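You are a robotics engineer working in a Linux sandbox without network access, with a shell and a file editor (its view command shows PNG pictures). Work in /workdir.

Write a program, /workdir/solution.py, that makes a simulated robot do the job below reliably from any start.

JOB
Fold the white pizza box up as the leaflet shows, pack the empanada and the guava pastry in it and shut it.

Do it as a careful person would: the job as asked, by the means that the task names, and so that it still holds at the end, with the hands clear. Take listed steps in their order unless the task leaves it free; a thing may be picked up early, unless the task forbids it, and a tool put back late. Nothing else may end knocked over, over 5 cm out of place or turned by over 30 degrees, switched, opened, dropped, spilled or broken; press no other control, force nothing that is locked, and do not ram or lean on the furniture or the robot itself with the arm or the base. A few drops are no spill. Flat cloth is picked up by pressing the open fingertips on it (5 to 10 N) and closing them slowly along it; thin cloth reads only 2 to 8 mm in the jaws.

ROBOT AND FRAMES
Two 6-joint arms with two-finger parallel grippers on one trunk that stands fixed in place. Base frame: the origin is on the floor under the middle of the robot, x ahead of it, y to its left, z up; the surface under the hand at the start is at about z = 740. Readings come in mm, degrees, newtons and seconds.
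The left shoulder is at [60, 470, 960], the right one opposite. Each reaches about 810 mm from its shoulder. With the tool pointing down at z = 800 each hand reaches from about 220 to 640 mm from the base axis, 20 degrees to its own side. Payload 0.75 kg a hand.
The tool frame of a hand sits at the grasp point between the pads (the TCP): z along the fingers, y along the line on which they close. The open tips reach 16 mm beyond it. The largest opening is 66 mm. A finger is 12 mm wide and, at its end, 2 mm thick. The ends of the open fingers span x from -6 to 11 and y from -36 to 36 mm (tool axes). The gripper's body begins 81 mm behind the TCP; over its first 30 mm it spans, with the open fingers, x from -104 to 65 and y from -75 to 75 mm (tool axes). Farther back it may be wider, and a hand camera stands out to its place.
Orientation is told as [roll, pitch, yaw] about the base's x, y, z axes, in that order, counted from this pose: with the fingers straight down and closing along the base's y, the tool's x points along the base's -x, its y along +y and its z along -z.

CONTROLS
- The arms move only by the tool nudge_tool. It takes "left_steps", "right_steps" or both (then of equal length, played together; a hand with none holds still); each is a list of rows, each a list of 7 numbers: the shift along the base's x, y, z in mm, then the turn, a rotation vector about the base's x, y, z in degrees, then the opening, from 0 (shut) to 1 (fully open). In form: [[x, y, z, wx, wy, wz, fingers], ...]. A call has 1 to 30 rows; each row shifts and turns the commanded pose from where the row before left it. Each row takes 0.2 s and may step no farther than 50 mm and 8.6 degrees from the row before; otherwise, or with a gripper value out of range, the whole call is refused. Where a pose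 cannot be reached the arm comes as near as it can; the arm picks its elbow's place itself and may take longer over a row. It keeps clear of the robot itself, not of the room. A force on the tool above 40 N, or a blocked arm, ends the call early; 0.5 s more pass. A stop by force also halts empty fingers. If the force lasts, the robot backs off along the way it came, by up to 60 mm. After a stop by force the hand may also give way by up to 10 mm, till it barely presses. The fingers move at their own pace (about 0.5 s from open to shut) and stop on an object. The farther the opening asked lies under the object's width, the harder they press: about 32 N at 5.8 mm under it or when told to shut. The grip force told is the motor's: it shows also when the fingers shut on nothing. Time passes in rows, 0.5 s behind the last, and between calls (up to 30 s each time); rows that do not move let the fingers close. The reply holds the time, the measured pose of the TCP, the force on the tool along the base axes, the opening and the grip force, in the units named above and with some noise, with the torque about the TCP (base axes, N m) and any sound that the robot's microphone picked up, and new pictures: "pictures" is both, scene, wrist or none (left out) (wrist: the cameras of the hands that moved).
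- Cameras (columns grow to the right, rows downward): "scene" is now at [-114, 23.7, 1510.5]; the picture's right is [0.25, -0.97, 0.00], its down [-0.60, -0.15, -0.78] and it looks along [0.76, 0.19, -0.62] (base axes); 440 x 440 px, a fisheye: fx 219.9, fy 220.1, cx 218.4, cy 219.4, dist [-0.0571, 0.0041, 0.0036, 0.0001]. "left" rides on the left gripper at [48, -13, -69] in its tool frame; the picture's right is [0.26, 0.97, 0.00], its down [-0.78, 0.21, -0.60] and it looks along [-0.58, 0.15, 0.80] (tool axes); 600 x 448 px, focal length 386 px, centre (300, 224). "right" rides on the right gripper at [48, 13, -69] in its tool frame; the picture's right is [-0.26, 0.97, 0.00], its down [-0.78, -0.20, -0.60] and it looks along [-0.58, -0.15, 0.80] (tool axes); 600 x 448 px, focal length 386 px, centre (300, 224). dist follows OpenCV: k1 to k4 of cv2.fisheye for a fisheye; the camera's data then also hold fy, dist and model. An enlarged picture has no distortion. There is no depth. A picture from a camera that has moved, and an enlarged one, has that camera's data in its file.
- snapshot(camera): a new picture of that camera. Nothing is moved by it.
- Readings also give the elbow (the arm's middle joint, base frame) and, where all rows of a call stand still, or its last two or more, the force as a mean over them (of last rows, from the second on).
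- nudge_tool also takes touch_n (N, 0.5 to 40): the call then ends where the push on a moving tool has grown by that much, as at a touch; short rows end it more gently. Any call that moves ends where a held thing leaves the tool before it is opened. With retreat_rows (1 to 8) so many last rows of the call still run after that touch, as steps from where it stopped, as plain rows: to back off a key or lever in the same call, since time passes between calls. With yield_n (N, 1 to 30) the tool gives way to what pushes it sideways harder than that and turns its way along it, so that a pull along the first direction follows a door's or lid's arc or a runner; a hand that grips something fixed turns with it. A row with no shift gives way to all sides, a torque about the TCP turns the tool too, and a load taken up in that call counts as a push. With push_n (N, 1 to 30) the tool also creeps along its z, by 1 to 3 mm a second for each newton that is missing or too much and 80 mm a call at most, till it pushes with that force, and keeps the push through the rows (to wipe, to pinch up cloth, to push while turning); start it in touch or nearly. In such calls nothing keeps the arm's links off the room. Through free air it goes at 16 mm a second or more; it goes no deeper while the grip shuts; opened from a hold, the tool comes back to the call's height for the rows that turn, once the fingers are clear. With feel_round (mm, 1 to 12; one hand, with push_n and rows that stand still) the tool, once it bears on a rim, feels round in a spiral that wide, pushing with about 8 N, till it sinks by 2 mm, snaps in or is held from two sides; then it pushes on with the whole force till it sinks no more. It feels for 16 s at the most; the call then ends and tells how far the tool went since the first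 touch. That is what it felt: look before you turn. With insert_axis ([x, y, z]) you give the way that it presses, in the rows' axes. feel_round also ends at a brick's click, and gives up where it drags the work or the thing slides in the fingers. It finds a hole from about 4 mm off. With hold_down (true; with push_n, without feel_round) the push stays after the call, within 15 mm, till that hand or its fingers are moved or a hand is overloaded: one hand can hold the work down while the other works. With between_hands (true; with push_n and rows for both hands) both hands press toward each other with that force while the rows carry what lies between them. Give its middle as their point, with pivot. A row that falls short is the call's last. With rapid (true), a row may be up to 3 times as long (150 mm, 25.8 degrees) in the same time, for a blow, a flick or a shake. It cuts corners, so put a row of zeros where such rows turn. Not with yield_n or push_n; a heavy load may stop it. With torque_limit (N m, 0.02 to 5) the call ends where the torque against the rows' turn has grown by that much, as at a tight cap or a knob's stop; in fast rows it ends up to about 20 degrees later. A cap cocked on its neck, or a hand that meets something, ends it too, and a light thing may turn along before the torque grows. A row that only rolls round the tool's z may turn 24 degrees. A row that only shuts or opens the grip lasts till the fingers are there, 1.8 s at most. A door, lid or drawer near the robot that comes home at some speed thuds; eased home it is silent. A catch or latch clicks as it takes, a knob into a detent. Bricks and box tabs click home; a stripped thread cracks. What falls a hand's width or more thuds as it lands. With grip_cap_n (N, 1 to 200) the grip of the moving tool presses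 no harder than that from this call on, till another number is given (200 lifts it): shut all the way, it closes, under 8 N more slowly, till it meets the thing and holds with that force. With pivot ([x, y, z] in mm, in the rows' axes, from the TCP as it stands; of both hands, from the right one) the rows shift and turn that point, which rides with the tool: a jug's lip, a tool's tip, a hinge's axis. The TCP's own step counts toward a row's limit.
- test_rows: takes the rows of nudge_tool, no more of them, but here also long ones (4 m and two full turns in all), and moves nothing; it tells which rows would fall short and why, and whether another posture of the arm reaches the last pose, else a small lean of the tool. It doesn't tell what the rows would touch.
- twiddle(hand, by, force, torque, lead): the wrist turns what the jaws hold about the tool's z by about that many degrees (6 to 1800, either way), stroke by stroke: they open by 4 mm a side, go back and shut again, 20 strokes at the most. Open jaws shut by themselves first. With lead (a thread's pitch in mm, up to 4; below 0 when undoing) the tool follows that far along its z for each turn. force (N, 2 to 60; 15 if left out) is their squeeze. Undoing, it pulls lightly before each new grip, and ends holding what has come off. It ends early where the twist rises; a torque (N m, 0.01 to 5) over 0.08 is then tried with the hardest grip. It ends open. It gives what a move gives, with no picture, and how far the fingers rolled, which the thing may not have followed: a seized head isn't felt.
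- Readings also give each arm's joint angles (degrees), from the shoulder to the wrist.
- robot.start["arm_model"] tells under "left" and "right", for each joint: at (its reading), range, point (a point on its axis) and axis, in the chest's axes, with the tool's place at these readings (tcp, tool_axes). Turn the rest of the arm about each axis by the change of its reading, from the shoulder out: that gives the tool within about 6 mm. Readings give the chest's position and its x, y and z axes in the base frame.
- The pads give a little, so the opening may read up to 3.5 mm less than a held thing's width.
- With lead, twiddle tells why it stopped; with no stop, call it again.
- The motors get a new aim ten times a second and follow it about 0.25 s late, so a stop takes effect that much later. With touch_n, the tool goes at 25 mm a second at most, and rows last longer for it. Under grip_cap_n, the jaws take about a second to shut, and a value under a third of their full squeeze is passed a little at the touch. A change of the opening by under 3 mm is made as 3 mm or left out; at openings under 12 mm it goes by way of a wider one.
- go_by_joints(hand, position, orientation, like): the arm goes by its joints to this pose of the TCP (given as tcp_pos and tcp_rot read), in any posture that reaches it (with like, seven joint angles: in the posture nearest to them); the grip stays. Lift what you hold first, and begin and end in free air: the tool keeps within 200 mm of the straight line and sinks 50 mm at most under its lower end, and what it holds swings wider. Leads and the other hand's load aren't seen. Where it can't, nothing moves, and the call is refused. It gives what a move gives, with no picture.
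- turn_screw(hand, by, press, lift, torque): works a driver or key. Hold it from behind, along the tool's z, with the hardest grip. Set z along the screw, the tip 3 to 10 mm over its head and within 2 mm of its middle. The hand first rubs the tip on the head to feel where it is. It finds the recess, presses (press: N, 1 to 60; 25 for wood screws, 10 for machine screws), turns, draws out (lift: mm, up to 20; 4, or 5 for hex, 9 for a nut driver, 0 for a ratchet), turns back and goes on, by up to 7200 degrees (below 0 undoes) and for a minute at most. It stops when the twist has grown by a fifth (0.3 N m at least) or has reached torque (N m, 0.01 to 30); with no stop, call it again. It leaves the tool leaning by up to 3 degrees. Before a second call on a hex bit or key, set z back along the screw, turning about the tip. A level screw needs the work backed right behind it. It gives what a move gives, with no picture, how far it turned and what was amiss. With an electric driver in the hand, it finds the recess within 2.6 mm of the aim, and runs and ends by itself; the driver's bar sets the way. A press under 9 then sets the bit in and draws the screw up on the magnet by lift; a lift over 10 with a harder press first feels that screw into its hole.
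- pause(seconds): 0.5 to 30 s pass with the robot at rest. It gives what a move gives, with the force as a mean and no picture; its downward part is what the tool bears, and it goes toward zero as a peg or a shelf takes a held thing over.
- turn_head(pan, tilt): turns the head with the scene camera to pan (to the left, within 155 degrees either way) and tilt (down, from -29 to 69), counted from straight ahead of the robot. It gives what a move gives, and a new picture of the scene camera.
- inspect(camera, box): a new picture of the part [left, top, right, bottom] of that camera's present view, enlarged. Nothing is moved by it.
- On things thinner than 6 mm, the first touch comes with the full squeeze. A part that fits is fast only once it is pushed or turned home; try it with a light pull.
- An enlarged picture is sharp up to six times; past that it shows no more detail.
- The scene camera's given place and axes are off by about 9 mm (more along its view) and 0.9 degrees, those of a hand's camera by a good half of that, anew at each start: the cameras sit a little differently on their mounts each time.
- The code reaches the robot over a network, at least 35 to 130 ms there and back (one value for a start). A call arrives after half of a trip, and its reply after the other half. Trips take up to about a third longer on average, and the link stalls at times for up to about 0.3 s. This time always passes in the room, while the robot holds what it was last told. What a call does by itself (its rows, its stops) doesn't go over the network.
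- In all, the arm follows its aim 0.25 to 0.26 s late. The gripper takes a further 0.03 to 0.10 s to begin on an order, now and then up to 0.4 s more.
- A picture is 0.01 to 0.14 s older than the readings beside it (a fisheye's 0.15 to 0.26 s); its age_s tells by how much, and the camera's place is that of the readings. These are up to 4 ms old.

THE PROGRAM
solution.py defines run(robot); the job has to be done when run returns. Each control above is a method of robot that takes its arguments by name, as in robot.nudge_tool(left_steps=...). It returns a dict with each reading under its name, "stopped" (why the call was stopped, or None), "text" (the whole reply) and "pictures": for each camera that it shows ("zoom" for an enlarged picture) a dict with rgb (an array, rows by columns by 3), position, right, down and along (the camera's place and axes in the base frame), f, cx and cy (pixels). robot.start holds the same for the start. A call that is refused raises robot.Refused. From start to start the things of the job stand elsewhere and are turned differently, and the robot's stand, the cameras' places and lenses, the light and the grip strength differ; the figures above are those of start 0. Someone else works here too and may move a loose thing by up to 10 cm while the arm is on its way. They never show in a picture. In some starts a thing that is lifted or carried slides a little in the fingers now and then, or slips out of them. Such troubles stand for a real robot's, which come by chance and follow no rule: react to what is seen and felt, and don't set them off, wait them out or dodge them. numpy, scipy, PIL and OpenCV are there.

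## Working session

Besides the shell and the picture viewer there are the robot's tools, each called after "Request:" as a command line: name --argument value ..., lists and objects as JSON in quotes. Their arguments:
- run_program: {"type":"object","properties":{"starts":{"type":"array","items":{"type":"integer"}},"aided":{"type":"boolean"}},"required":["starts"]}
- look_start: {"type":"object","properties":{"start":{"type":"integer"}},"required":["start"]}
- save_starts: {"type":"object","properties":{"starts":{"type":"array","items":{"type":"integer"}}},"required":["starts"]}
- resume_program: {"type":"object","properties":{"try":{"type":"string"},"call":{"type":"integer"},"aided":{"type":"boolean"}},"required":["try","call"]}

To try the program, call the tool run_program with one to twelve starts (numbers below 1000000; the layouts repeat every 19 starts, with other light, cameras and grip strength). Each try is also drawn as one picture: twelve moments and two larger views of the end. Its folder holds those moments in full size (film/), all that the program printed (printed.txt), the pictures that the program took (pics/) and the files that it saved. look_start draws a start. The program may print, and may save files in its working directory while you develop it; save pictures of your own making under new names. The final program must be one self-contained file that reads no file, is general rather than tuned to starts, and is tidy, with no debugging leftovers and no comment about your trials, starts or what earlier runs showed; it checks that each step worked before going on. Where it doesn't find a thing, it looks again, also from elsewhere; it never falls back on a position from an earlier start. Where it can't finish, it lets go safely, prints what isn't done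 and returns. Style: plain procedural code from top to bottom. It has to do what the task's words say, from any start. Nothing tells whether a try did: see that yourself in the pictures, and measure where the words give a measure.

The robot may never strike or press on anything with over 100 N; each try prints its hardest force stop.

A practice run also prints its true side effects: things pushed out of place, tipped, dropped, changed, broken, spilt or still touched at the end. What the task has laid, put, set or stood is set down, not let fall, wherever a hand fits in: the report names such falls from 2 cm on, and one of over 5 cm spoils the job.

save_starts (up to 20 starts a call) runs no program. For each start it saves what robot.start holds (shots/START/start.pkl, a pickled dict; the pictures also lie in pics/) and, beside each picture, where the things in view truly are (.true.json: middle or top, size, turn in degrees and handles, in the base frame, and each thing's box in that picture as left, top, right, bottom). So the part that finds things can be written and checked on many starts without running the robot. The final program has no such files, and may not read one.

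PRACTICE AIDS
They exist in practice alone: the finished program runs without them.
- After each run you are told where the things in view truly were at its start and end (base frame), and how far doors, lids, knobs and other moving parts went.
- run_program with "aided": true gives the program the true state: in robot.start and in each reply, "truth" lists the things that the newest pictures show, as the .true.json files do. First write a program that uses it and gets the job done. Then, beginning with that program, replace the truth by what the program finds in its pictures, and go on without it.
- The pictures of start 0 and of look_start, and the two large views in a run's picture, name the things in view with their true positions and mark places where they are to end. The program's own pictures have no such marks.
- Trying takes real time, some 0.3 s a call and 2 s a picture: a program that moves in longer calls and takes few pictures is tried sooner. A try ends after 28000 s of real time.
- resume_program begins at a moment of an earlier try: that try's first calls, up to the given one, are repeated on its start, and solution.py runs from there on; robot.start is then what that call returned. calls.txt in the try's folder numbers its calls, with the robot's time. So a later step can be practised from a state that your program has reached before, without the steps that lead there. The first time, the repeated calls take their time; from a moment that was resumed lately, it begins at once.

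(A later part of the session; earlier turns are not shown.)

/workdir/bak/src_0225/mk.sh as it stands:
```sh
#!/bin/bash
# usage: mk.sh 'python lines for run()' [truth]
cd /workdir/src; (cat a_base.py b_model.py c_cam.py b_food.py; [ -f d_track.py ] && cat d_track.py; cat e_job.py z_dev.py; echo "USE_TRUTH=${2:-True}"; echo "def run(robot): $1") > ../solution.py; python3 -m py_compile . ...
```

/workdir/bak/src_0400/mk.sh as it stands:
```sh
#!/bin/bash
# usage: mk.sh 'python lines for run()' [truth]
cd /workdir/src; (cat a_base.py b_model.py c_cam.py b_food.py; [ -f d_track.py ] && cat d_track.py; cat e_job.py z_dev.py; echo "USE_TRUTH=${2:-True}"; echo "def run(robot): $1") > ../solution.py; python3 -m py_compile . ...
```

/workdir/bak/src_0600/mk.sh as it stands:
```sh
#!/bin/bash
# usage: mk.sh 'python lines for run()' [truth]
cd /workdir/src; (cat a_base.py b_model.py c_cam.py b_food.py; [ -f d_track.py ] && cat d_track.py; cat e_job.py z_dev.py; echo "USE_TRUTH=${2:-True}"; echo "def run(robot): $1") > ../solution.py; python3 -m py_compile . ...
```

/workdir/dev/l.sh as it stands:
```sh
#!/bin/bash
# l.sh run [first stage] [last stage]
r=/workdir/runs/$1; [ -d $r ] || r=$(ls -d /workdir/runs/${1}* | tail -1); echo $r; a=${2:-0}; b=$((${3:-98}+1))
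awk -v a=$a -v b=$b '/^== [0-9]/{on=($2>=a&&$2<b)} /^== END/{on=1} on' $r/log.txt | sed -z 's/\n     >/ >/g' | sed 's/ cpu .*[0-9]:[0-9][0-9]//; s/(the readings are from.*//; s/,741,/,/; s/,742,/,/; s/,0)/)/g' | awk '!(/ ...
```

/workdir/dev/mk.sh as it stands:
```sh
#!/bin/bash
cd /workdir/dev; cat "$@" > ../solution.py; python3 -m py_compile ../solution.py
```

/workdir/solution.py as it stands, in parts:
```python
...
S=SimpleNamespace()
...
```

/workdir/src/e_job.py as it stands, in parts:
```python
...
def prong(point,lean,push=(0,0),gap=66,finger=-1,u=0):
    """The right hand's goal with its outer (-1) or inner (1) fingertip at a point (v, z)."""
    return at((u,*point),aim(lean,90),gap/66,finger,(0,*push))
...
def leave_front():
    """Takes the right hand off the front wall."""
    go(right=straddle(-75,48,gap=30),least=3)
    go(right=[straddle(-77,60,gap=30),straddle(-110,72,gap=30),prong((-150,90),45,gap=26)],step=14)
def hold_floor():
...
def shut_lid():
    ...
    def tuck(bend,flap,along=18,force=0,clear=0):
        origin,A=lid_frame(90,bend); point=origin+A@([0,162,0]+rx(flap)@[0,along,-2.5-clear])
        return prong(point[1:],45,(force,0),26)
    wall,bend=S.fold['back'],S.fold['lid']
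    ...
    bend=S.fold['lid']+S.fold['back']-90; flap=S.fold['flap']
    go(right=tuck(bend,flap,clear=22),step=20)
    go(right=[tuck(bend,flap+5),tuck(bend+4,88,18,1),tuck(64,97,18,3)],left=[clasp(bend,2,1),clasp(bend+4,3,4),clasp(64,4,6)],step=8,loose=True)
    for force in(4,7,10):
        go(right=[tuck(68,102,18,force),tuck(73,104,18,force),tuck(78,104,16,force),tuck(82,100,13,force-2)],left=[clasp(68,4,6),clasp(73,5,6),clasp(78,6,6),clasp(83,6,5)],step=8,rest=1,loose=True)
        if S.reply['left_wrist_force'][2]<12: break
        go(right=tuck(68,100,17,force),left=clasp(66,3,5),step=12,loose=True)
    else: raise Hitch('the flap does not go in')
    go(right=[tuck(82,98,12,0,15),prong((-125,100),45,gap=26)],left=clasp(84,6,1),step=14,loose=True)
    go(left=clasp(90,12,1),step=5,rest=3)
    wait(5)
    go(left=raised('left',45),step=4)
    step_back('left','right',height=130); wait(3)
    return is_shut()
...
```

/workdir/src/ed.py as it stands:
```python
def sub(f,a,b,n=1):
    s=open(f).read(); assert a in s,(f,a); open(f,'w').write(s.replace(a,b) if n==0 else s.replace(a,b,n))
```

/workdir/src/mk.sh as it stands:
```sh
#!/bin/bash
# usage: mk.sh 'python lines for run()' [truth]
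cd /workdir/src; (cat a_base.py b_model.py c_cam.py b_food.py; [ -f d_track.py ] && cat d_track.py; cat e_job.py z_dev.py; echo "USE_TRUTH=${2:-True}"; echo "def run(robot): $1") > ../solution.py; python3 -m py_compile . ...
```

Request:
resume_program --try "095_start104" --call 286 --aided true

```text
start 104: the program ran to its end; ended at 718 s after 44 calls; force stops 1, the hardest at 41 N; side effects: none; picture: runs/101_start104/film.png
truly, at the start (base frame, mm): white pizza box middle [366.0, 150.0, 741.0], turned -13.0 degrees; empanada middle [306.0, -184.0, 755.0], turned -84.0 degrees; white pizza box inside top [367.0, 152.0, 743.0], turned -13.0 degrees; guava pastry middle [406.0, -183.0, 755.0], turned -94.0 degrees; small baking sheet middle [356.0, -184.0, 744.0], turned -90.0 degrees; white pizza box inner wall middle [330.0, -11.0, 741.0], turned to 0.0 degrees (shut 90.0, open 0.0); white pizza box wall top middle [336.0, 16.0, 741.0], turned to -0.0 degrees (shut 90.0, open 0.0); white pizza box front wall middle [342.0, 42.0, 741.0], turned to -0.0 degrees (shut 90.0, open 0.0); white pizza box right front ear middle [444.0, 17.0, 741.0], turned to -0.0 degrees (shut 90.0, open 0.0); white pizza box left side middle [263.0, 174.0, 741.0], turned to 0.0 degrees (shut 90.0, open 0.0); white pizza box left front ear middle [239.0, 64.0, 741.0], turned to -0.0 degrees (shut 90.0, open 0.0); white pizza box right side middle [469.0, 127.0, 741.0], turned to 0.0 degrees (shut 90.0, open 0.0); white pizza box back wall middle [391.0, 258.0, 741.0], turned to -0.0 degrees (shut 90.0, open 0.0); white pizza box left back ear middle [288.0, 281.0, 741.0], turned to 0.0 degrees (shut 90.0, open 0.0); white pizza box right back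 ear middle [494.0, 235.0, 741.0], turned to 0.0 degrees (shut 90.0, open 0.0); white pizza box lid middle [414.0, 361.0, 741.0], turned to 0.0 degrees (shut 90.0, open 0.0)
truly, at the end (base frame, mm): white pizza box middle [343.0, 86.0, 741.0], turned 4.0 degrees; small baking sheet middle [357.0, -184.0, 744.0], turned -90.0 degrees; white pizza box back wall middle [338.0, 173.0, 766.0], turned to 88.9 degrees (shut 90.0, open 0.0); white pizza box right back ear middle [392.0, 173.0, 765.0], turned to 89.6 degrees (shut 90.0, open 0.0); white pizza box left back ear middle [283.0, 166.0, 766.0], turned to 89.5 degrees (shut 90.0, open 0.0); white pizza box lid middle [343.0, 92.0, 786.0], turned to 93.4 degrees (shut 90.0, open 0.0); white pizza box right lid wing middle [420.0, 94.0, 767.0], turned to 90.3 degrees (shut 90.0, open 0.0); white pizza box right side middle [424.0, 91.0, 766.0], turned to 91.2 degrees (shut 90.0, open 0.0); white pizza box left lid wing middle [265.0, 85.0, 767.0], turned to 87.8 degrees (shut 90.0, open 0.0); white pizza box left side middle [262.0, 81.0, 766.0], turned to 89.6 degrees (shut 90.0, open 0.0); sauce lid middle [430.0, 702.0, 754.0], turned -90.0 degrees; white pizza box wall top middle [348.0, 3.0, 790.0], turned to 83.3 degrees (shut 90.0, open 0.0); white pizza box front wall middle [349.0, -1.0, 766.0], turned to 89.4 degrees (shut 90.0, open 0.0); white pizza box inner wall middle [348.0, 7.0, 767.0], turned to 95.8 degrees (shut 90.0, open 0.0); white pizza box lid flap middle [348.0, 11.0, 763.0], turned to 86.6 degrees (shut 90.0, open 0.0); drying board middle [435.0, 740.0, 751.0], turned -90.0 degrees
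truly, parts that move: white pizza box inner wall turns from 90 (shut) to 0 (open) degrees: 0 at the start, 0 to 99 on the way, 95.8 at the end; white pizza box wall top turns from 90 (shut) to 0 (open) degrees: -0 at the start, -0 to 83.3 on the way, 83.3 at the end; white pizza box front wall turns from 90 (shut) to 0 (open) degrees: -0 at the start, -0 to 89.9 on the way, 89.4 at the end; white pizza box right front ear turns from 90 (shut) to 0 (open) degrees: -0 at the start, -0 to -0 on the way, -0 at the end; white pizza box left side turns from 90 (shut) to 0 (open) degrees: 0 at the start, 0 to 89.9 on the way, 89.6 at the end; white pizza box left front ear turns from 90 (shut) to 0 (open) degrees: -0 at the start, -0 to 90.2 on the way, 89.6 at the end; white pizza box right side turns from 90 (shut) to 0 (open) degrees: 0 at the start, 0 to 91.2 on the way, 91.2 at the end; white pizza box back wall turns from 90 (shut) to 0 (open) degrees: -0 at the start, -0 to 91.3 on the way, 88.9 at the end
```

```bash
cd /workdir; dev/l.sh 101_start104 | sed -e 's/ emp=.*//' | cut -c1-170
```

```text
/workdir/runs/101_start104
== 19 shut the lid call 286 t 630.40
287 hold_front:2 l -4,280,33 e -4,3,-1 F 4,2,3 w0/26
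287 hold_front:2 r -1,-96,57 e -1,1,-1 F -4,-4,2 w16/0 > box=(335,75,1)
288 hold_front:3 r -2,-74,43 e -2,1,-3 F -3,-5,15 w17/8 > IW=99
   look look_again:2 err [1.1 0.2 0.7]
291 shut_lid:21 l -3,90,37 e -3,0,-1 F -2,4,-6 w66/0
291 shut_lid:21 r -3,-73,43 e -3,2,-3 F 1,-2,16 w17/9 > LBE=90 BW=89 LID=39
292 shut_lid:22 l -3,45,75 e -3,2,-4 F -1,5,-6 w66/0
292 shut_lid:22 r -3,-73,43 e -3,2,-3 F -1,-6,14 w17/9 > BW=90 LID=54
293 shut_lid:23 l -2,44,76 e -2,2,-2 F -1,3,-6 w66/0
293 shut_lid:23 r -3,-73,43 e -3,2,-3 F -4,0,10 w18/10
294 leave_front:2 r -0,-75,45 e -0,0,-3 F 6,8,-6 w31/0 > BW=88 LID=56 box=(335,72,1)
295 leave_front:3 r -0,-149,91 e -0,1,1 F 7,6,-5 w26/0
   seen [333.6  82.8   1.7] FW=90 WT=90 BW=86 LID=57 FLAP=68 LS=90 LBE=87 LFE=90 LW=84 RS=90 RBE=94 RFE=90 RW=92
   look shut_lid:25 err [0.3 8.8 0.5]
297 shut_lid:27 r -2,-71,153 e -2,1,-3 F -7,-7,0 w26/0
298 shut_lid:28 l -0,42,75 e -0,3,0 F -1,10,-4 w65/0
298 shut_lid:28 r 4,-65,119 e 4,2,15 F 0,-7,13 w27/0 > RBE=91 BW=83 LID=64 FLAP=85 RW=96 box=(339,76,2)
299 shut_lid:30 l 4,37,62 e 0,0,0 F 3,-1,2 w66/1
299 shut_lid:30 r 9,-81,68 e 0,0,0 F -1,-4,4 w27/1 > RBE=89 BW=86 WT=82 IW=97 LID=80 FLAP=81 RW=91 box=(343,86,4)
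HITCH shut the lid shut_lid:30 stopped in row 9 (left hand): the force on the tool passed its limit at 41 N 
300 let_go:7 l 5,37,62 e 0,-0,-0 F 1,1,4 w66/0 > FLAP=75
304 let_go:7 r 9,-82,67 e -0,-2,-1 F -5,-5,4 w66/0 > LID=76 box=(343,95,3)
305 let_go:8 r 8,-116,110 e -1,1,-3 F 6,7,-5 w66/0 > LBE=86 LID=37 FLAP=73
306 let_go:9 r -20,-465,152 e 0,1,-2 F 8,2,-2 w66/0 > BW=42
RETRY shut the lid
   seen [340.7  96.9   3.7] FW=90 WT=90 BW=42 LID=36 FLAP=76 LS=90 LBE=88 LFE=90 LW=88 RS=90 RBE=90 RFE=90 RW=88
   look dev_run:10 err [ 0.1 -0.6  0. ]
   seen [340.8  97.2   3.7] FW=90 WT=90 BW=43 LID=36 FLAP=76 LS=90 LBE=88 LFE=90 LW=88 RS=90 RBE=91 RFE=90 RW=89
   look is_shut:4 err [ 0.3 -0.3  0. ]
311 hold_front:2 l -1,187,165 e -1,1,1 F 1,1,3 w0/25
311 hold_front:2 r 1,-97,60 e 1,0,2 F -3,-3,2 w16/0
312 hold_front:3 r -2,-73,43 e -2,2,-3 F -6,-7,15 w17/9
   look look_again:2 err [ 0.3 -0.2  0.2]
314 shut_lid:21 l 3,88,44 e 3,-1,6 F -3,11,-1 w66/0
314 shut_lid:21 r -3,-73,43 e -3,2,-3 F 2,-1,14 w17/10 > LBE=90 BW=90 LID=47
315 shut_lid:22 l 8,43,93 e 8,0,13 F -3,15,11 w66/0
315 shut_lid:22 r -2,-73,43 e -2,2,-3 F -0,-5,14 w17/10 > LBE=110 RBE=110
316 shut_lid:23 l 8,42,92 e 8,0,13 F -2,12,7 w65/0
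316 shut_lid:23 r -2,-74,43 e -2,1,-3 F -1,1,9 w17/9
317 leave_front:2 r 0,-75,49 e 0,0,1 F 8,8,-6 w30/0 > LBE=99 RBE=99 box=(343,92,3)
318 leave_front:3 r 0,-149,92 e 0,1,2 F 8,7,-5 w26/0 > LBE=94 RBE=94
   seen [341.7  92.6   3.5] FW=90 WT=90 BW=89 LID=48 FLAP=69 LS=90 LBE=88 LFE=90 LW=84 RS=90 RBE=91 RFE=90 RW=89
   look shut_lid:25 err [ 0.3 -0.4  0.4] LBE=88(94)
320 shut_lid:27 r 0,-60,171 e 0,0,-1 F -7,-8,0 w26/0 > LBE=90 box=(343,90,3)
321 shut_lid:28 l 1,39,78 e 1,0,3 F -0,9,-2 w66/0
321 shut_lid:28 r 4,-65,121 e 4,3,18 F -2,-8,16 w26/1 > RS=90 BW=82 LID=63 FLAP=87 LW=89 box=(346,83,4)
322 shut_lid:30 l -4,26,56 e -4,-2,-3 F -5,4,4 w66/0
322 shut_lid:30 r 2,-76,58 e 2,-0,-1 F 1,-0,3 w26/1 > RBE=89 BW=87 LID=85 FLAP=93 box=(343,86,4)
323 shut_lid:34 l -4,29,53 e -4,1,-5 F -4,2,5 w66/0
323 shut_lid:34 r 1,-125,102 e 1,0,2 F 7,7,-5 w26/0 > LID=87 FLAP=90
324 shut_lid:35 l -4,28,45 e -4,2,-6 F -6,7,8 w66/0 > BW=88 LID=94 FLAP=86
326 shut_lid:37 l -1,25,66 e -1,-0,1 F -1,1,-8 w66/0
327 shut_lid:38 l 15,246,197 e -1,-3,2 F 9,-2,-1 w66/0
327 shut_lid:38 r -43,-474,157 e 1,0,3 F 9,3,-3 w26/0
   seen [340.8  89.3   4. ] FW=90 WT=90 BW=90 LID=92 FLAP=80 LS=90 LBE=83 LFE=90 LW=81 RS=90 RBE=84 RFE=90 RW=89
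   look is_shut:4 err [-0.6  0.7  0.3] LBE=83(90) LW=81(88) RBE=84(90)
== END call 330 t 717.60 06:19:10
```

```bash
cd /workdir; for f in runs/08[3-9]*/log.txt runs/09[0-5]*/log.txt; do grep -h "shut_lid:[12][0-9] l .*w66" $f | head -2 | awk '{printf "%s e %s F %s | ",$4,$6,$8} END{if(NR)print ""}'; done; cd src; cat > /tmp/x.py <<'E'
from ed import sub
sub('e_job.py',"return prong(point[1:],45,(force,0),26)","return prong(point[1:],26,(force,0),38)")
sub('e_job.py',"prong((-150,90),45,gap=26)],step=14)","prong((-150,90),40,gap=30)],step=14)")
sub('e_job.py',"prong((-125,100),45,gap=26)]","prong((-115,110),26,gap=38)]")
E
PYTHONPATH=.:$PYTHONPATH python3 /tmp/x.py; ./mk.sh "dev_run(robot,19,19,1,err=[0,9,0])" False;  STAND=520 python3 dry.py 19 19 v 2>&1 | tail -22 | cut -c1-190
```

```text
-1,88,41 e -1,-2,3 F -2,4,-8 | -3,42,78 e -3,-1,-1 F -0,5,-8 | 
-2,91,38 e -2,1,-1 F -3,6,-7 | -4,43,78 e -4,-0,-2 F -1,4,-6 | 
-2,90,38 e -2,0,-0 F -3,5,-6 | -4,42,78 e -4,-1,-1 F -1,3,-5 | 
-0,89,38 e -0,-1,0 F -3,5,-8 | -3,41,78 e -3,-2,-1 F -2,4,-6 | 
-0,89,39 e -0,-1,1 F -2,4,-8 | -2,43,77 e -2,-0,-2 F -2,6,-7 | 
-1,89,37 e -1,-0,-1 F -2,4,-7 | -3,41,77 e -3,-2,-2 F -1,2,-6 | 
-3,89,34 e -3,-1,-4 F -1,4,-7 | -4,42,75 e -4,-1,-4 F -1,2,-7 | 
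-0,89,39 e -0,-1,1 F -3,7,-7 | -0,45,77 e -0,2,-3 F -0,7,-6 | 
-1,89,39 e -1,-1,1 F -3,5,-7 | -3,42,78 e -3,-1,-1 F -2,4,-6 | 
-1,88,41 e -1,-1,2 F -0,4,-6 | -0,43,78 e -0,-0,-1 F 0,5,-6 | 
0,88,40 e 0,-2,2 F -2,5,-6 | -1,43,77 e -1,-0,-2 F -2,6,-6 | 
-2,90,35 e -2,0,-3 F -3,5,-7 | -4,42,76 e -4,-1,-3 F -1,2,-5 | 
-3,92,37 e -3,2,-1 F -1,4,-7 | -3,43,78 e -3,0,-2 F -2,3,-6 | 
-0,88,41 e -0,-1,3 F -3,5,-6 | -2,43,79 e -2,-0,-0 F -1,4,-6 | 
-3,90,37 e -3,0,-2 F -1,5,-7 | -4,42,77 e -4,-1,-2 F -1,3,-6 | 
1,90,40 e 1,-0,1 F 2,7,-7 | 2,45,77 e 2,3,-3 F -0,9,-5 | 
-1,90,37 e -1,1,-1 F -2,4,-7 | -3,44,76 e -3,1,-3 F -0,5,-6 | 
== 19 shut the lid t=499
499.4 hold_front:2    n15  gap 99  | l r290-343 pl85 st122 lo33 999 q[-14 31 134 68 65 -74] | r r325-408 pl87 st137 lo75 999 q[ 48 33 107 76 28 -18]
503.0 hold_front:3    n5   gap 99  | r r414-425 pl86 st131 lo63 999 q[ 50 36 102 76 26 -16]
505.0 shut_lid:21     n29  gap 99  | l r275-306 pl85 st111 lo11 LID0! q[ 24 30 131 104 57 -69] | r r425-425 pl86 st131 lo63 999 q[ 50 36 102 76 26 -16]
511.4 shut_lid:22     n6   gap 99  | l r307-322 pl85 st123 lo36 LID0! q[ 31 25 127 90 38 -49] | r r425-425 pl86 st131 lo63 999 q[ 50 36 102 76 26 -16]
513.2 shut_lid:23     n2   gap 99  | l r323-323 pl87 st135 lo69 LID23 q[ 32 24 127 89 37 -47] | r r425-425 pl86 st131 lo63 999 q[ 50 36 102 76 26 -16]
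514.2 leave_front:2   n3   gap 99  | r r422-424 pl85 st130 lo60 999 q[ 49 36 103 77 27 -18]
515.4 leave_front:3   n7   gap 99  | r r389-420 pl87 st136 lo72 999 q[ 45 23 111 63 31 -7]
517.4 shut_lid:27     n6   gap 99  | r r408-513 pl118 st175 lo143 999 q[56 30 76 18 54 48]
519.2 shut_lid:28     n9   gap 80  | l r314-330 pl86 st131 lo56 999 q[ 34 23 125 82 34 -39] | r r497-516 pl124 st176 lo167 FLAP21 q[56 34 81 21 45 44]
521.6 shut_lid:30     n8   gap 67  | l r333-367 pl88 st139 lo79 LID11 q[ 41 23 117 40 29  8] | r r484-495 pl96 st154 lo121 FLAP0! q[55 37 85 24 38 39]
524.0 shut_lid:34     n6   gap 75  | l r368-369 pl89 st145 lo103 LID10 q[ 42 23 116 37 29 11] | r r460-477 pl97 st154 lo122 FLAP1! q[52 27 93 24 42 37]
525.8 shut_lid:35     n2   gap 95  | l r376-384 pl88 st145 lo107 LID1! q[ 44 25 113 24 32 25]
532.4 shut_lid:37     n4   gap 95  | l r384-385 pl89 st148 lo114 LID3! q[ 44 23 112 23 34 26]
533.8 shut_lid:38     n12  gap 88  | l r329-403 pl107 st166 lo153 999 q[ 6 -9 126 20 63 -3] | r r325-464 pl133 st182 lo179 999 q[ 20 -6 127  0 59 20]
start 9 time 540
```

Request:
resume_program --try "095_start104" --call 286 --aided true

```text
start 104: the program ran to its end; ended at 677 s after 21 calls; force stops 0; side effects: none; picture: runs/102_start104/film.png
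truly, at the start (base frame, mm): white pizza box middle [366.0, 150.0, 741.0], turned -13.0 degrees; empanada middle [306.0, -184.0, 755.0], turned -84.0 degrees; white pizza box inside top [367.0, 152.0, 743.0], turned -13.0 degrees; guava pastry middle [406.0, -183.0, 755.0], turned -94.0 degrees; small baking sheet middle [356.0, -184.0, 744.0], turned -90.0 degrees; white pizza box inner wall middle [330.0, -11.0, 741.0], turned to 0.0 degrees (shut 90.0, open 0.0); white pizza box wall top middle [336.0, 16.0, 741.0], turned to -0.0 degrees (shut 90.0, open 0.0); white pizza box front wall middle [342.0, 42.0, 741.0], turned to -0.0 degrees (shut 90.0, open 0.0); white pizza box right front ear middle [444.0, 17.0, 741.0], turned to -0.0 degrees (shut 90.0, open 0.0); white pizza box left side middle [263.0, 174.0, 741.0], turned to 0.0 degrees (shut 90.0, open 0.0); white pizza box left front ear middle [239.0, 64.0, 741.0], turned to -0.0 degrees (shut 90.0, open 0.0); white pizza box right side middle [469.0, 127.0, 741.0], turned to 0.0 degrees (shut 90.0, open 0.0); white pizza box back wall middle [391.0, 258.0, 741.0], turned to -0.0 degrees (shut 90.0, open 0.0); white pizza box left back ear middle [288.0, 281.0, 741.0], turned to 0.0 degrees (shut 90.0, open 0.0); white pizza box right back ear middle [494.0, 235.0, 741.0], turned to 0.0 degrees (shut 90.0, open 0.0); white pizza box lid middle [414.0, 361.0, 741.0], turned to 0.0 degrees (shut 90.0, open 0.0)
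truly, at the end (base frame, mm): white pizza box middle [336.0, 75.0, 741.0], turned 1.0 degrees; small baking sheet middle [357.0, -184.0, 744.0], turned -90.0 degrees; white pizza box back wall middle [334.0, 162.0, 766.0], turned to 88.9 degrees (shut 90.0, open 0.0); white pizza box left back ear middle [279.0, 158.0, 766.0], turned to 89.5 degrees (shut 90.0, open 0.0); white pizza box lid middle [336.0, 81.0, 786.0], turned to 93.4 degrees (shut 90.0, open 0.0); white pizza box right lid wing middle [413.0, 81.0, 768.0], turned to 90.3 degrees (shut 90.0, open 0.0); white pizza box right side middle [417.0, 77.0, 766.0], turned to 89.6 degrees (shut 90.0, open 0.0); white pizza box left lid wing middle [258.0, 77.0, 768.0], turned to 87.8 degrees (shut 90.0, open 0.0); white pizza box left side middle [254.0, 74.0, 766.0], turned to 89.6 degrees (shut 90.0, open 0.0); sauce lid middle [430.0, 702.0, 754.0], turned -90.0 degrees; white pizza box wall top middle [338.0, -8.0, 790.0], turned to 81.3 degrees (shut 90.0, open 0.0); white pizza box front wall middle [338.0, -11.0, 766.0], turned to 89.5 degrees (shut 90.0, open 0.0); white pizza box inner wall middle [338.0, -4.0, 767.0], turned to 97.8 degrees (shut 90.0, open 0.0); white pizza box lid flap middle [338.0, 0.0, 763.0], turned to 86.6 degrees (shut 90.0, open 0.0); drying board middle [435.0, 740.0, 751.0], turned -90.0 degrees; pot divider middle [485.0, 740.0, 766.0], turned -90.0 degrees
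truly, parts that move: white pizza box inner wall turns from 90 (shut) to 0 (open) degrees: 0 at the start, 0 to 98.9 on the way, 97.8 at the end; white pizza box wall top turns from 90 (shut) to 0 (open) degrees: -0 at the start, -0 to 81.3 on the way, 81.3 at the end; white pizza box front wall turns from 90 (shut) to 0 (open) degrees: -0 at the start, -0 to 89.6 on the way, 89.5 at the end; white pizza box right front ear turns from 90 (shut) to 0 (open) degrees: -0 at the start, -0 to -0 on the way, -0 at the end; white pizza box left side turns from 90 (shut) to 0 (open) degrees: 0 at the start, 0 to 89.6 on the way, 89.6 at the end; white pizza box left front ear turns from 90 (shut) to 0 (open) degrees: -0 at the start, -0 to 90 on the way, 89.6 at the end; white pizza box right side turns from 90 (shut) to 0 (open) degrees: 0 at the start, 0 to 89.6 on the way, 89.6 at the end; white pizza box back wall turns from 90 (shut) to 0 (open) degrees: -0 at the start, -0 to 90.5 on the way, 88.9 at the end
```

```bash
cd /workdir; dev/l.sh 102_start104 | sed -e 's/ emp=.*//' | cut -c1-170 | tail -n +14
```

```text
295 leave_front:3 r -1,-149,90 e -1,1,0 F 7,7,-5 w30/0
   seen [333.8  82.6   1.9] FW=90 WT=90 BW=86 LID=58 FLAP=67 LS=90 LBE=87 LFE=90 LW=84 RS=90 RBE=94 RFE=90 RW=92
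   look shut_lid:25 err [0.5 9.3 0.6]
297 shut_lid:27 r -2,-74,154 e -2,-1,-2 F -7,-9,-1 w38/0
298 shut_lid:28 l -5,37,73 e -5,-1,-2 F -1,2,-6 w66/0
298 shut_lid:28 r -2,-65,102 e -2,2,-2 F 2,2,5 w39/1 > BW=83 LID=66 FLAP=103
299 shut_lid:30 l -4,27,55 e -4,-1,-4 F -5,6,8 w66/1
299 shut_lid:30 r -2,-76,54 e -2,-0,-5 F 2,-0,3 w37/1 > BW=87 LID=85 FLAP=101 box=(336,75,1)
300 shut_lid:34 l -4,28,50 e -4,1,-8 F 2,-2,6 w66/0
300 shut_lid:34 r -1,-115,108 e -1,-0,-2 F 7,9,-2 w36/0 > LID=89 FLAP=89
301 shut_lid:35 l -4,27,45 e -4,1,-7 F -7,6,14 w66/0 > BW=90 LID=92 FLAP=88
303 shut_lid:37 l -2,26,62 e -2,1,-3 F -1,1,-7 w66/0
304 shut_lid:38 l 14,263,193 e -0,3,-2 F 9,-1,-1 w66/0
304 shut_lid:38 r -24,-470,152 e -1,1,-2 F 8,3,-2 w36/0
   seen [334.5  82.2   1.7] FW=90 WT=90 BW=94 LID=88 FLAP=64 LS=90 LBE=87 LFE=90 LW=81 RS=90 RBE=89 RFE=90 RW=92
   look is_shut:4 err [0.7 4.5 0.4] BW=94(89) LW=81(88)
== END call 307 t 676.30 06:24:40
```

```bash
cd /workdir/src; ./mk.sh "dev_run(robot,19,19,3,err=[0,-9,0])" False
```

```text
(no output)
```

Request:
resume_program --try "095_start104" --call 286 --aided true

```text
start 104: the program ran to its end; ended at 676 s after 21 calls; force stops 0; side effects: none; picture: runs/103_start104/film.png
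truly, at the start (base frame, mm): white pizza box middle [366.0, 150.0, 741.0], turned -13.0 degrees; empanada middle [306.0, -184.0, 755.0], turned -84.0 degrees; white pizza box inside top [367.0, 152.0, 743.0], turned -13.0 degrees; guava pastry middle [406.0, -183.0, 755.0], turned -94.0 degrees; small baking sheet middle [356.0, -184.0, 744.0], turned -90.0 degrees; white pizza box inner wall middle [330.0, -11.0, 741.0], turned to 0.0 degrees (shut 90.0, open 0.0); white pizza box wall top middle [336.0, 16.0, 741.0], turned to -0.0 degrees (shut 90.0, open 0.0); white pizza box front wall middle [342.0, 42.0, 741.0], turned to -0.0 degrees (shut 90.0, open 0.0); white pizza box right front ear middle [444.0, 17.0, 741.0], turned to -0.0 degrees (shut 90.0, open 0.0); white pizza box left side middle [263.0, 174.0, 741.0], turned to 0.0 degrees (shut 90.0, open 0.0); white pizza box left front ear middle [239.0, 64.0, 741.0], turned to -0.0 degrees (shut 90.0, open 0.0); white pizza box right side middle [469.0, 127.0, 741.0], turned to 0.0 degrees (shut 90.0, open 0.0); white pizza box back wall middle [391.0, 258.0, 741.0], turned to -0.0 degrees (shut 90.0, open 0.0); white pizza box left back ear middle [288.0, 281.0, 741.0], turned to 0.0 degrees (shut 90.0, open 0.0); white pizza box right back ear middle [494.0, 235.0, 741.0], turned to 0.0 degrees (shut 90.0, open 0.0); white pizza box lid middle [414.0, 361.0, 741.0], turned to 0.0 degrees (shut 90.0, open 0.0)
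truly, at the end (base frame, mm): white pizza box middle [335.0, 59.0, 741.0], turned 2.0 degrees; small baking sheet middle [357.0, -184.0, 744.0], turned -90.0 degrees; white pizza box back wall middle [332.0, 146.0, 766.0], turned to 89.2 degrees (shut 90.0, open 0.0); white pizza box left back ear middle [278.0, 141.0, 766.0], turned to 89.5 degrees (shut 90.0, open 0.0); white pizza box lid middle [334.0, 64.0, 786.0], turned to 93.1 degrees (shut 90.0, open 0.0); white pizza box wall top middle [337.0, -25.0, 790.0], turned to 81.4 degrees (shut 90.0, open 0.0); white pizza box right lid wing middle [411.0, 64.0, 767.0], turned to 90.3 degrees (shut 90.0, open 0.0); white pizza box front wall middle [337.0, -28.0, 766.0], turned to 89.5 degrees (shut 90.0, open 0.0); white pizza box right side middle [416.0, 61.0, 766.0], turned to 89.6 degrees (shut 90.0, open 0.0); white pizza box left lid wing middle [257.0, 60.0, 768.0], turned to 87.8 degrees (shut 90.0, open 0.0); sauce lid middle [430.0, 702.0, 754.0], turned -90.0 degrees; white pizza box inner wall middle [337.0, -21.0, 767.0], turned to 97.7 degrees (shut 90.0, open 0.0); white pizza box left side middle [253.0, 57.0, 766.0], turned to 89.6 degrees (shut 90.0, open 0.0); white pizza box lid flap middle [337.0, -17.0, 763.0], turned to 87.0 degrees (shut 90.0, open 0.0); drying board middle [435.0, 740.0, 751.0], turned -90.0 degrees; pot divider middle [485.0, 740.0, 766.0], turned -90.0 degrees
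truly, parts that move: white pizza box inner wall turns from 90 (shut) to 0 (open) degrees: 0 at the start, 0 to 98.9 on the way, 97.7 at the end; white pizza box wall top turns from 90 (shut) to 0 (open) degrees: -0 at the start, -0 to 81.4 on the way, 81.4 at the end; white pizza box front wall turns from 90 (shut) to 0 (open) degrees: -0 at the start, -0 to 89.7 on the way, 89.5 at the end; white pizza box right front ear turns from 90 (shut) to 0 (open) degrees: -0 at the start, -0 to -0 on the way, -0 at the end; white pizza box left side turns from 90 (shut) to 0 (open) degrees: 0 at the start, 0 to 89.6 on the way, 89.6 at the end; white pizza box left front ear turns from 90 (shut) to 0 (open) degrees: -0 at the start, -0 to 90.1 on the way, 89.6 at the end; white pizza box right side turns from 90 (shut) to 0 (open) degrees: 0 at the start, 0 to 89.6 on the way, 89.6 at the end; white pizza box back wall turns from 90 (shut) to 0 (open) degrees: -0 at the start, -0 to 90.5 on the way, 89.2 at the end
```

```bash
cd /workdir; dev/l.sh 103_start104 | sed -e 's/ emp=.*//' | cut -c1-170 | tail -n +14
```

```text
295 leave_front:3 r -0,-149,90 e -0,1,-0 F 6,7,-5 w30/0
   seen [333.6  65.    1.7] FW=90 WT=90 BW=86 LID=57 FLAP=68 LS=90 LBE=87 LFE=90 LW=84 RS=90 RBE=94 RFE=90 RW=92
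   look shut_lid:25 err [ 0.2 -8.9  0.5]
297 shut_lid:27 r -1,-73,155 e -1,-1,-2 F -7,-9,-0 w38/0
298 shut_lid:28 l -3,39,73 e -3,-0,-2 F 0,4,-5 w66/0
298 shut_lid:28 r -2,-65,103 e -2,2,-1 F 2,0,4 w38/0 > BW=85 LID=65 FLAP=99 box=(334,57,1)
299 shut_lid:30 l -4,27,54 e -4,-1,-5 F -6,6,5 w66/0
299 shut_lid:30 r -2,-76,54 e -2,-0,-4 F 0,-1,4 w39/1 > BW=87 LID=86 FLAP=92 box=(334,59,2) pas=(364,62,754,-90)
300 shut_lid:34 l -5,29,50 e -5,2,-8 F -2,1,6 w66/0
300 shut_lid:34 r -1,-115,108 e -1,-0,-2 F 7,8,-4 w39/0 > LID=90 FLAP=89
301 shut_lid:35 l -4,26,45 e -4,1,-7 F -3,5,18 w66/0 > BW=90 LID=92
303 shut_lid:37 l -2,26,62 e -2,1,-3 F -0,-0,-6 w66/0 > FLAP=87
304 shut_lid:38 l 14,280,193 e -0,3,-2 F 10,-1,-1 w66/0
304 shut_lid:38 r -21,-452,153 e -1,2,-1 F 8,3,-2 w39/0
   seen [333.3  63.7   1.7] FW=90 WT=90 BW=92 LID=90 FLAP=62 LS=90 LBE=86 LFE=90 LW=81 RS=90 RBE=86 RFE=90 RW=92
   look is_shut:4 err [0.8 2.6 0.1] LW=81(88)
== END call 307 t 675.70 06:28:14
```

```bash
cd /workdir/src; ./mk.sh "dev_run(robot,19,19,3)" False; cat >> ../solution.py <<'E'
_prong=prong
def prong(point,lean,*a,**k): return _prong(np.add(point,[-32,8]) if lean==26 and not S.attempt else point,lean,*a,**k)
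E
```

```text
(no output)
```

Request:
resume_program --try "095_start104" --call 286 --aided true

```text
start 104: the program ran to its end; ended at 761 s after 62 calls; force stops 0; side effects: none; picture: runs/104_start104/film.png
truly, at the start (base frame, mm): white pizza box middle [366.0, 150.0, 741.0], turned -13.0 degrees; empanada middle [306.0, -184.0, 755.0], turned -84.0 degrees; white pizza box inside top [367.0, 152.0, 743.0], turned -13.0 degrees; guava pastry middle [406.0, -183.0, 755.0], turned -94.0 degrees; small baking sheet middle [356.0, -184.0, 744.0], turned -90.0 degrees; white pizza box inner wall middle [330.0, -11.0, 741.0], turned to 0.0 degrees (shut 90.0, open 0.0); white pizza box wall top middle [336.0, 16.0, 741.0], turned to -0.0 degrees (shut 90.0, open 0.0); white pizza box front wall middle [342.0, 42.0, 741.0], turned to -0.0 degrees (shut 90.0, open 0.0); white pizza box right front ear middle [444.0, 17.0, 741.0], turned to -0.0 degrees (shut 90.0, open 0.0); white pizza box left side middle [263.0, 174.0, 741.0], turned to 0.0 degrees (shut 90.0, open 0.0); white pizza box left front ear middle [239.0, 64.0, 741.0], turned to -0.0 degrees (shut 90.0, open 0.0); white pizza box right side middle [469.0, 127.0, 741.0], turned to 0.0 degrees (shut 90.0, open 0.0); white pizza box back wall middle [391.0, 258.0, 741.0], turned to -0.0 degrees (shut 90.0, open 0.0); white pizza box left back ear middle [288.0, 281.0, 741.0], turned to 0.0 degrees (shut 90.0, open 0.0); white pizza box right back ear middle [494.0, 235.0, 741.0], turned to 0.0 degrees (shut 90.0, open 0.0); white pizza box lid middle [414.0, 361.0, 741.0], turned to 0.0 degrees (shut 90.0, open 0.0)
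truly, at the end (base frame, mm): white pizza box middle [338.0, 53.0, 741.0], turned 1.0 degrees; small baking sheet middle [357.0, -184.0, 744.0], turned -90.0 degrees; white pizza box back wall middle [336.0, 140.0, 766.0], turned to 88.7 degrees (shut 90.0, open 0.0); white pizza box left back ear middle [282.0, 135.0, 766.0], turned to 89.5 degrees (shut 90.0, open 0.0); white pizza box lid middle [337.0, 59.0, 786.0], turned to 93.5 degrees (shut 90.0, open 0.0); white pizza box wall top middle [339.0, -31.0, 790.0], turned to 82.9 degrees (shut 90.0, open 0.0); white pizza box front wall middle [339.0, -34.0, 766.0], turned to 89.4 degrees (shut 90.0, open 0.0); white pizza box right lid wing middle [414.0, 58.0, 768.0], turned to 90.0 degrees (shut 90.0, open 0.0); white pizza box inner wall middle [339.0, -27.0, 767.0], turned to 96.2 degrees (shut 90.0, open 0.0); white pizza box left lid wing middle [260.0, 55.0, 768.0], turned to 87.8 degrees (shut 90.0, open 0.0); white pizza box right side middle [419.0, 54.0, 766.0], turned to 89.6 degrees (shut 90.0, open 0.0); white pizza box lid flap middle [339.0, -23.0, 764.0], turned to 86.5 degrees (shut 90.0, open 0.0); sauce lid middle [430.0, 702.0, 754.0], turned -90.0 degrees; white pizza box left side middle [256.0, 52.0, 766.0], turned to 89.6 degrees (shut 90.0, open 0.0); drying board middle [435.0, 740.0, 751.0], turned -90.0 degrees; pot divider middle [485.0, 740.0, 766.0], turned -90.0 degrees
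truly, parts that move: white pizza box inner wall turns from 90 (shut) to 0 (open) degrees: 0 at the start, 0 to 98.9 on the way, 96.2 at the end; white pizza box wall top turns from 90 (shut) to 0 (open) degrees: -0 at the start, -0 to 82.9 on the way, 82.9 at the end; white pizza box front wall turns from 90 (shut) to 0 (open) degrees: -0 at the start, -0 to 89.6 on the way, 89.4 at the end; white pizza box right front ear turns from 90 (shut) to 0 (open) degrees: -0 at the start, -0 to -0 on the way, -0 at the end; white pizza box left side turns from 90 (shut) to 0 (open) degrees: 0 at the start, 0 to 89.6 on the way, 89.6 at the end; white pizza box left front ear turns from 90 (shut) to 0 (open) degrees: -0 at the start, -0 to 90 on the way, 89.6 at the end; white pizza box right side turns from 90 (shut) to 0 (open) degrees: 0 at the start, 0 to 89.6 on the way, 89.6 at the end; white pizza box back wall turns from 90 (shut) to 0 (open) degrees: -0 at the start, -2.7 to 90.7 on the way, 88.7 at the end
```

```bash
cd /workdir; dev/l.sh 104_start104 | sed -e 's/ emp=.*//' | cut -c1-170 | tail -n +17
```

```text
297 shut_lid:27 r -1,-105,163 e -1,-1,-2 F -7,-8,-1 w37/0
298 shut_lid:28 l -4,38,73 e -4,-1,-2 F -0,3,-5 w66/0
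298 shut_lid:28 r -3,-97,111 e -3,2,-1 F 1,1,5 w37/0 > LID=62 box=(336,66,1)
299 shut_lid:30 l -1,28,61 e -1,0,2 F -9,15,20 w66/0
299 shut_lid:30 r 1,-109,66 e 1,-1,-0 F 2,-4,9 w37/0 > LID=79 FLAP=82 box=(337,68,2)
300 shut_lid:32 l -4,36,69 e -4,-1,-4 F 2,-1,4 w66/0
300 shut_lid:32 r -3,-97,103 e -3,4,1 F -0,-0,-4 w37/0 > BW=86 LID=68 FLAP=73 box=(336,66,1)
301 shut_lid:30 l -4,27,54 e -4,-1,-4 F -5,5,6 w66/1
301 shut_lid:30 r -2,-103,67 e -2,5,0 F 1,1,4 w37/0 > BW=88 LID=84 FLAP=61
302 shut_lid:34 l -4,29,53 e -4,1,-5 F 1,-2,7 w66/0
302 shut_lid:34 r 0,-148,117 e 0,-1,-1 F 6,8,-3 w37/0 > BW=87 LID=87 FLAP=52
303 shut_lid:35 l -4,25,50 e -4,-0,-2 F -8,6,16 w66/0 > LBE=93 BW=90 FLAP=30 > FLAP=26
305 shut_lid:37 l -2,27,64 e -2,1,-2 F -1,0,-6 w66/0 > LBE=89 BW=87 LID=77 FLAP=48
306 shut_lid:38 l 13,269,195 e -1,1,1 F 9,-0,-1 w66/0
306 shut_lid:38 r -23,-462,156 e -1,1,2 F 8,3,-1 w37/0 > LBE=86 BW=51 LID=50 box=(337,64,1) > RBE=89
   seen [335.9  59.7   1.1] FW=90 WT=90 BW=47 LID=52 FLAP=54 LS=90 LBE=87 LFE=90 LW=86 RS=90 RBE=92 RFE=90 RW=91
   look is_shut:4 err [ 1.1 -7.1 -0.3] FLAP=54(48)
RETRY shut the lid
   seen [336.2  60.1   1.1] FW=90 WT=90 BW=46 LID=52 FLAP=53 LS=90 LBE=84 LFE=90 LW=87 RS=90 RBE=92 RFE=90 RW=90
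   look dev_run:10 err [ 1.4 -6.7 -0.2] FLAP=53(48)
   seen [335.3  66.1   1.3] FW=90 WT=90 BW=52 LID=48 FLAP=51 LS=90 LBE=85 LFE=90 LW=85 RS=90 RBE=90 RFE=90 RW=92
   look is_shut:4 err [ 0.6 -0.6  0. ]
313 hold_front:2 r -2,-97,57 e -2,0,-1 F -6,-6,5 w15/0
314 hold_front:3 r -2,-73,43 e -2,2,-3 F -5,-5,14 w17/8 > WT=82
   look look_again:2 err [ 0.5 -0.6  0. ]
316 fold_flap:5 l -2,60,260 e -2,6,-4 F -8,13,-6 w66/0
317 fold_flap:6 l -1,83,207 e -1,1,-4 F 9,-14,2 w66/0
318 fold_flap:7 l -1,83,208 e -1,0,-3 F 5,-12,2 w2/33 > IW=97 LID=58 FLAP=19
319 fold_flap:8 l -2,281,30 e -2,-4,-4 F -4,-1,4 w2/33 > BW=-3 LID=8 FLAP=126 > box=(337,66,1,1)
321 fold_flap:11 l -2,268,111 e -2,2,-2 F 0,1,-0 w2/34 > LID=20 FLAP=74
322 fold_flap:12 l -2,268,112 e -2,1,-1 F 3,-1,-8 w20/0
323 fold_flap:13 l -2,251,179 e -2,1,-2 F -0,1,-6 w20/0
324 fold_flap:14 l 9,425,205 e -1,1,-1 F 8,-1,1 w20/0 > BW=10
325 leave_front:2 r -0,-74,47 e -0,1,-1 F 5,6,-6 w30/0 > BW=8 box=(337,61,1)
326 leave_front:3 r -1,-151,90 e -1,-1,0 F 6,6,-5 w30/0
327 fold_flap:16 r -23,-451,153 e -4,0,-1 F 7,3,-2 w30/0
   seen [335.8  63.6   1.4] FW=90 WT=90 BW=9 LID=19 FLAP=74 LS=90 LBE=83 LFE=90 LW=87 RS=90 RBE=89 RFE=90 RW=92
   look fold_flap:16 err [0.8 0.1 0.6]
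329 hold_front:2 l -2,278,39 e -2,3,-4 F 4,2,3 w0/25
329 hold_front:2 r -0,-97,58 e -0,0,0 F -3,-3,0 w16/0
330 hold_front:3 r -2,-73,43 e -2,2,-3 F -4,-5,14 w18/9
   look look_again:2 err [1.3 0.4 0.3]
332 shut_lid:21 l -2,91,38 e -2,2,-1 F -3,5,-7 w66/0
332 shut_lid:21 r -2,-73,42 e -2,2,-4 F 3,-1,15 w18/9 > LBE=89 BW=87 LID=40
333 shut_lid:22 l -3,44,76 e -3,1,-3 F 0,5,-7 w66/0
333 shut_lid:22 r -2,-73,42 e -2,2,-4 F 1,-4,13 w18/9 > BW=90 LID=54
334 shut_lid:23 l -3,44,77 e -3,2,-2 F -1,1,-6 w66/0
334 shut_lid:23 r -2,-73,42 e -2,2,-4 F 0,1,9 w18/10
335 leave_front:2 r -1,-76,45 e -1,-1,-3 F 6,7,-6 w30/0 > BW=86 LID=56 box=(337,57,1)
336 leave_front:3 r -1,-150,90 e -1,0,-0 F 4,5,-4 w30/0
   seen [336.1  59.2   1.4] FW=90 WT=90 BW=85 LID=58 FLAP=68 LS=90 LBE=82 LFE=90 LW=84 RS=90 RBE=89 RFE=90 RW=91
   look shut_lid:25 err [ 0.6 -0.2  0.4] LBE=82(89)
338 shut_lid:27 r -2,-71,155 e -2,-0,-3 F -7,-9,-1 w38/0
339 shut_lid:28 l -4,38,73 e -4,-1,-2 F 1,3,-6 w66/1
339 shut_lid:28 r -1,-65,104 e -1,3,-0 F 1,1,5 w38/0 > BW=83 LID=66 FLAP=100 box=(338,50,1)
340 shut_lid:30 l -4,27,57 e -4,-2,-2 F -6,5,5 w66/0
340 shut_lid:30 r -1,-76,56 e -1,0,-3 F 1,0,3 w38/0 > BW=86 LID=84 FLAP=97 box=(337,52,1)
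341 shut_lid:34 l -5,30,50 e -5,2,-8 F -3,1,5 w66/0
341 shut_lid:34 r -1,-114,109 e -1,1,-1 F 7,7,-4 w38/0 > LID=89 FLAP=89
342 shut_lid:35 l -5,27,45 e -5,2,-7 F -7,8,14 w66/0 > BW=90 LID=92
344 shut_lid:37 l -3,27,63 e -3,1,-2 F -1,-0,-6 w66/0 > FLAP=86
345 shut_lid:38 l 10,284,193 e 0,1,-2 F 10,-2,-2 w66/0
345 shut_lid:38 r -22,-446,156 e -2,1,2 F 7,4,-1 w38/0
   seen [336.3  57.6   1.2] FW=90 WT=90 BW=91 LID=91 FLAP=62 LS=90 LBE=84 LFE=90 LW=81 RS=90 RBE=85 RFE=90 RW=91
   look is_shut:4 err [0.7 2.6 0.1] LBE=84(90) FLAP=62(86) LW=81(88)
== END call 348 t 760.10 06:34:49
```

```bash
cd /workdir/src; python3 final.py ../bak/clean_0640.py; wc -l ../bak/clean_0640.py; ./mk.sh "dev_run(robot,None,19,4)" False
```

```text
1817 lines; ['    """Bends the flat lid up so that it stays clear of the t']
1816 ../bak/clean_0640.py
```

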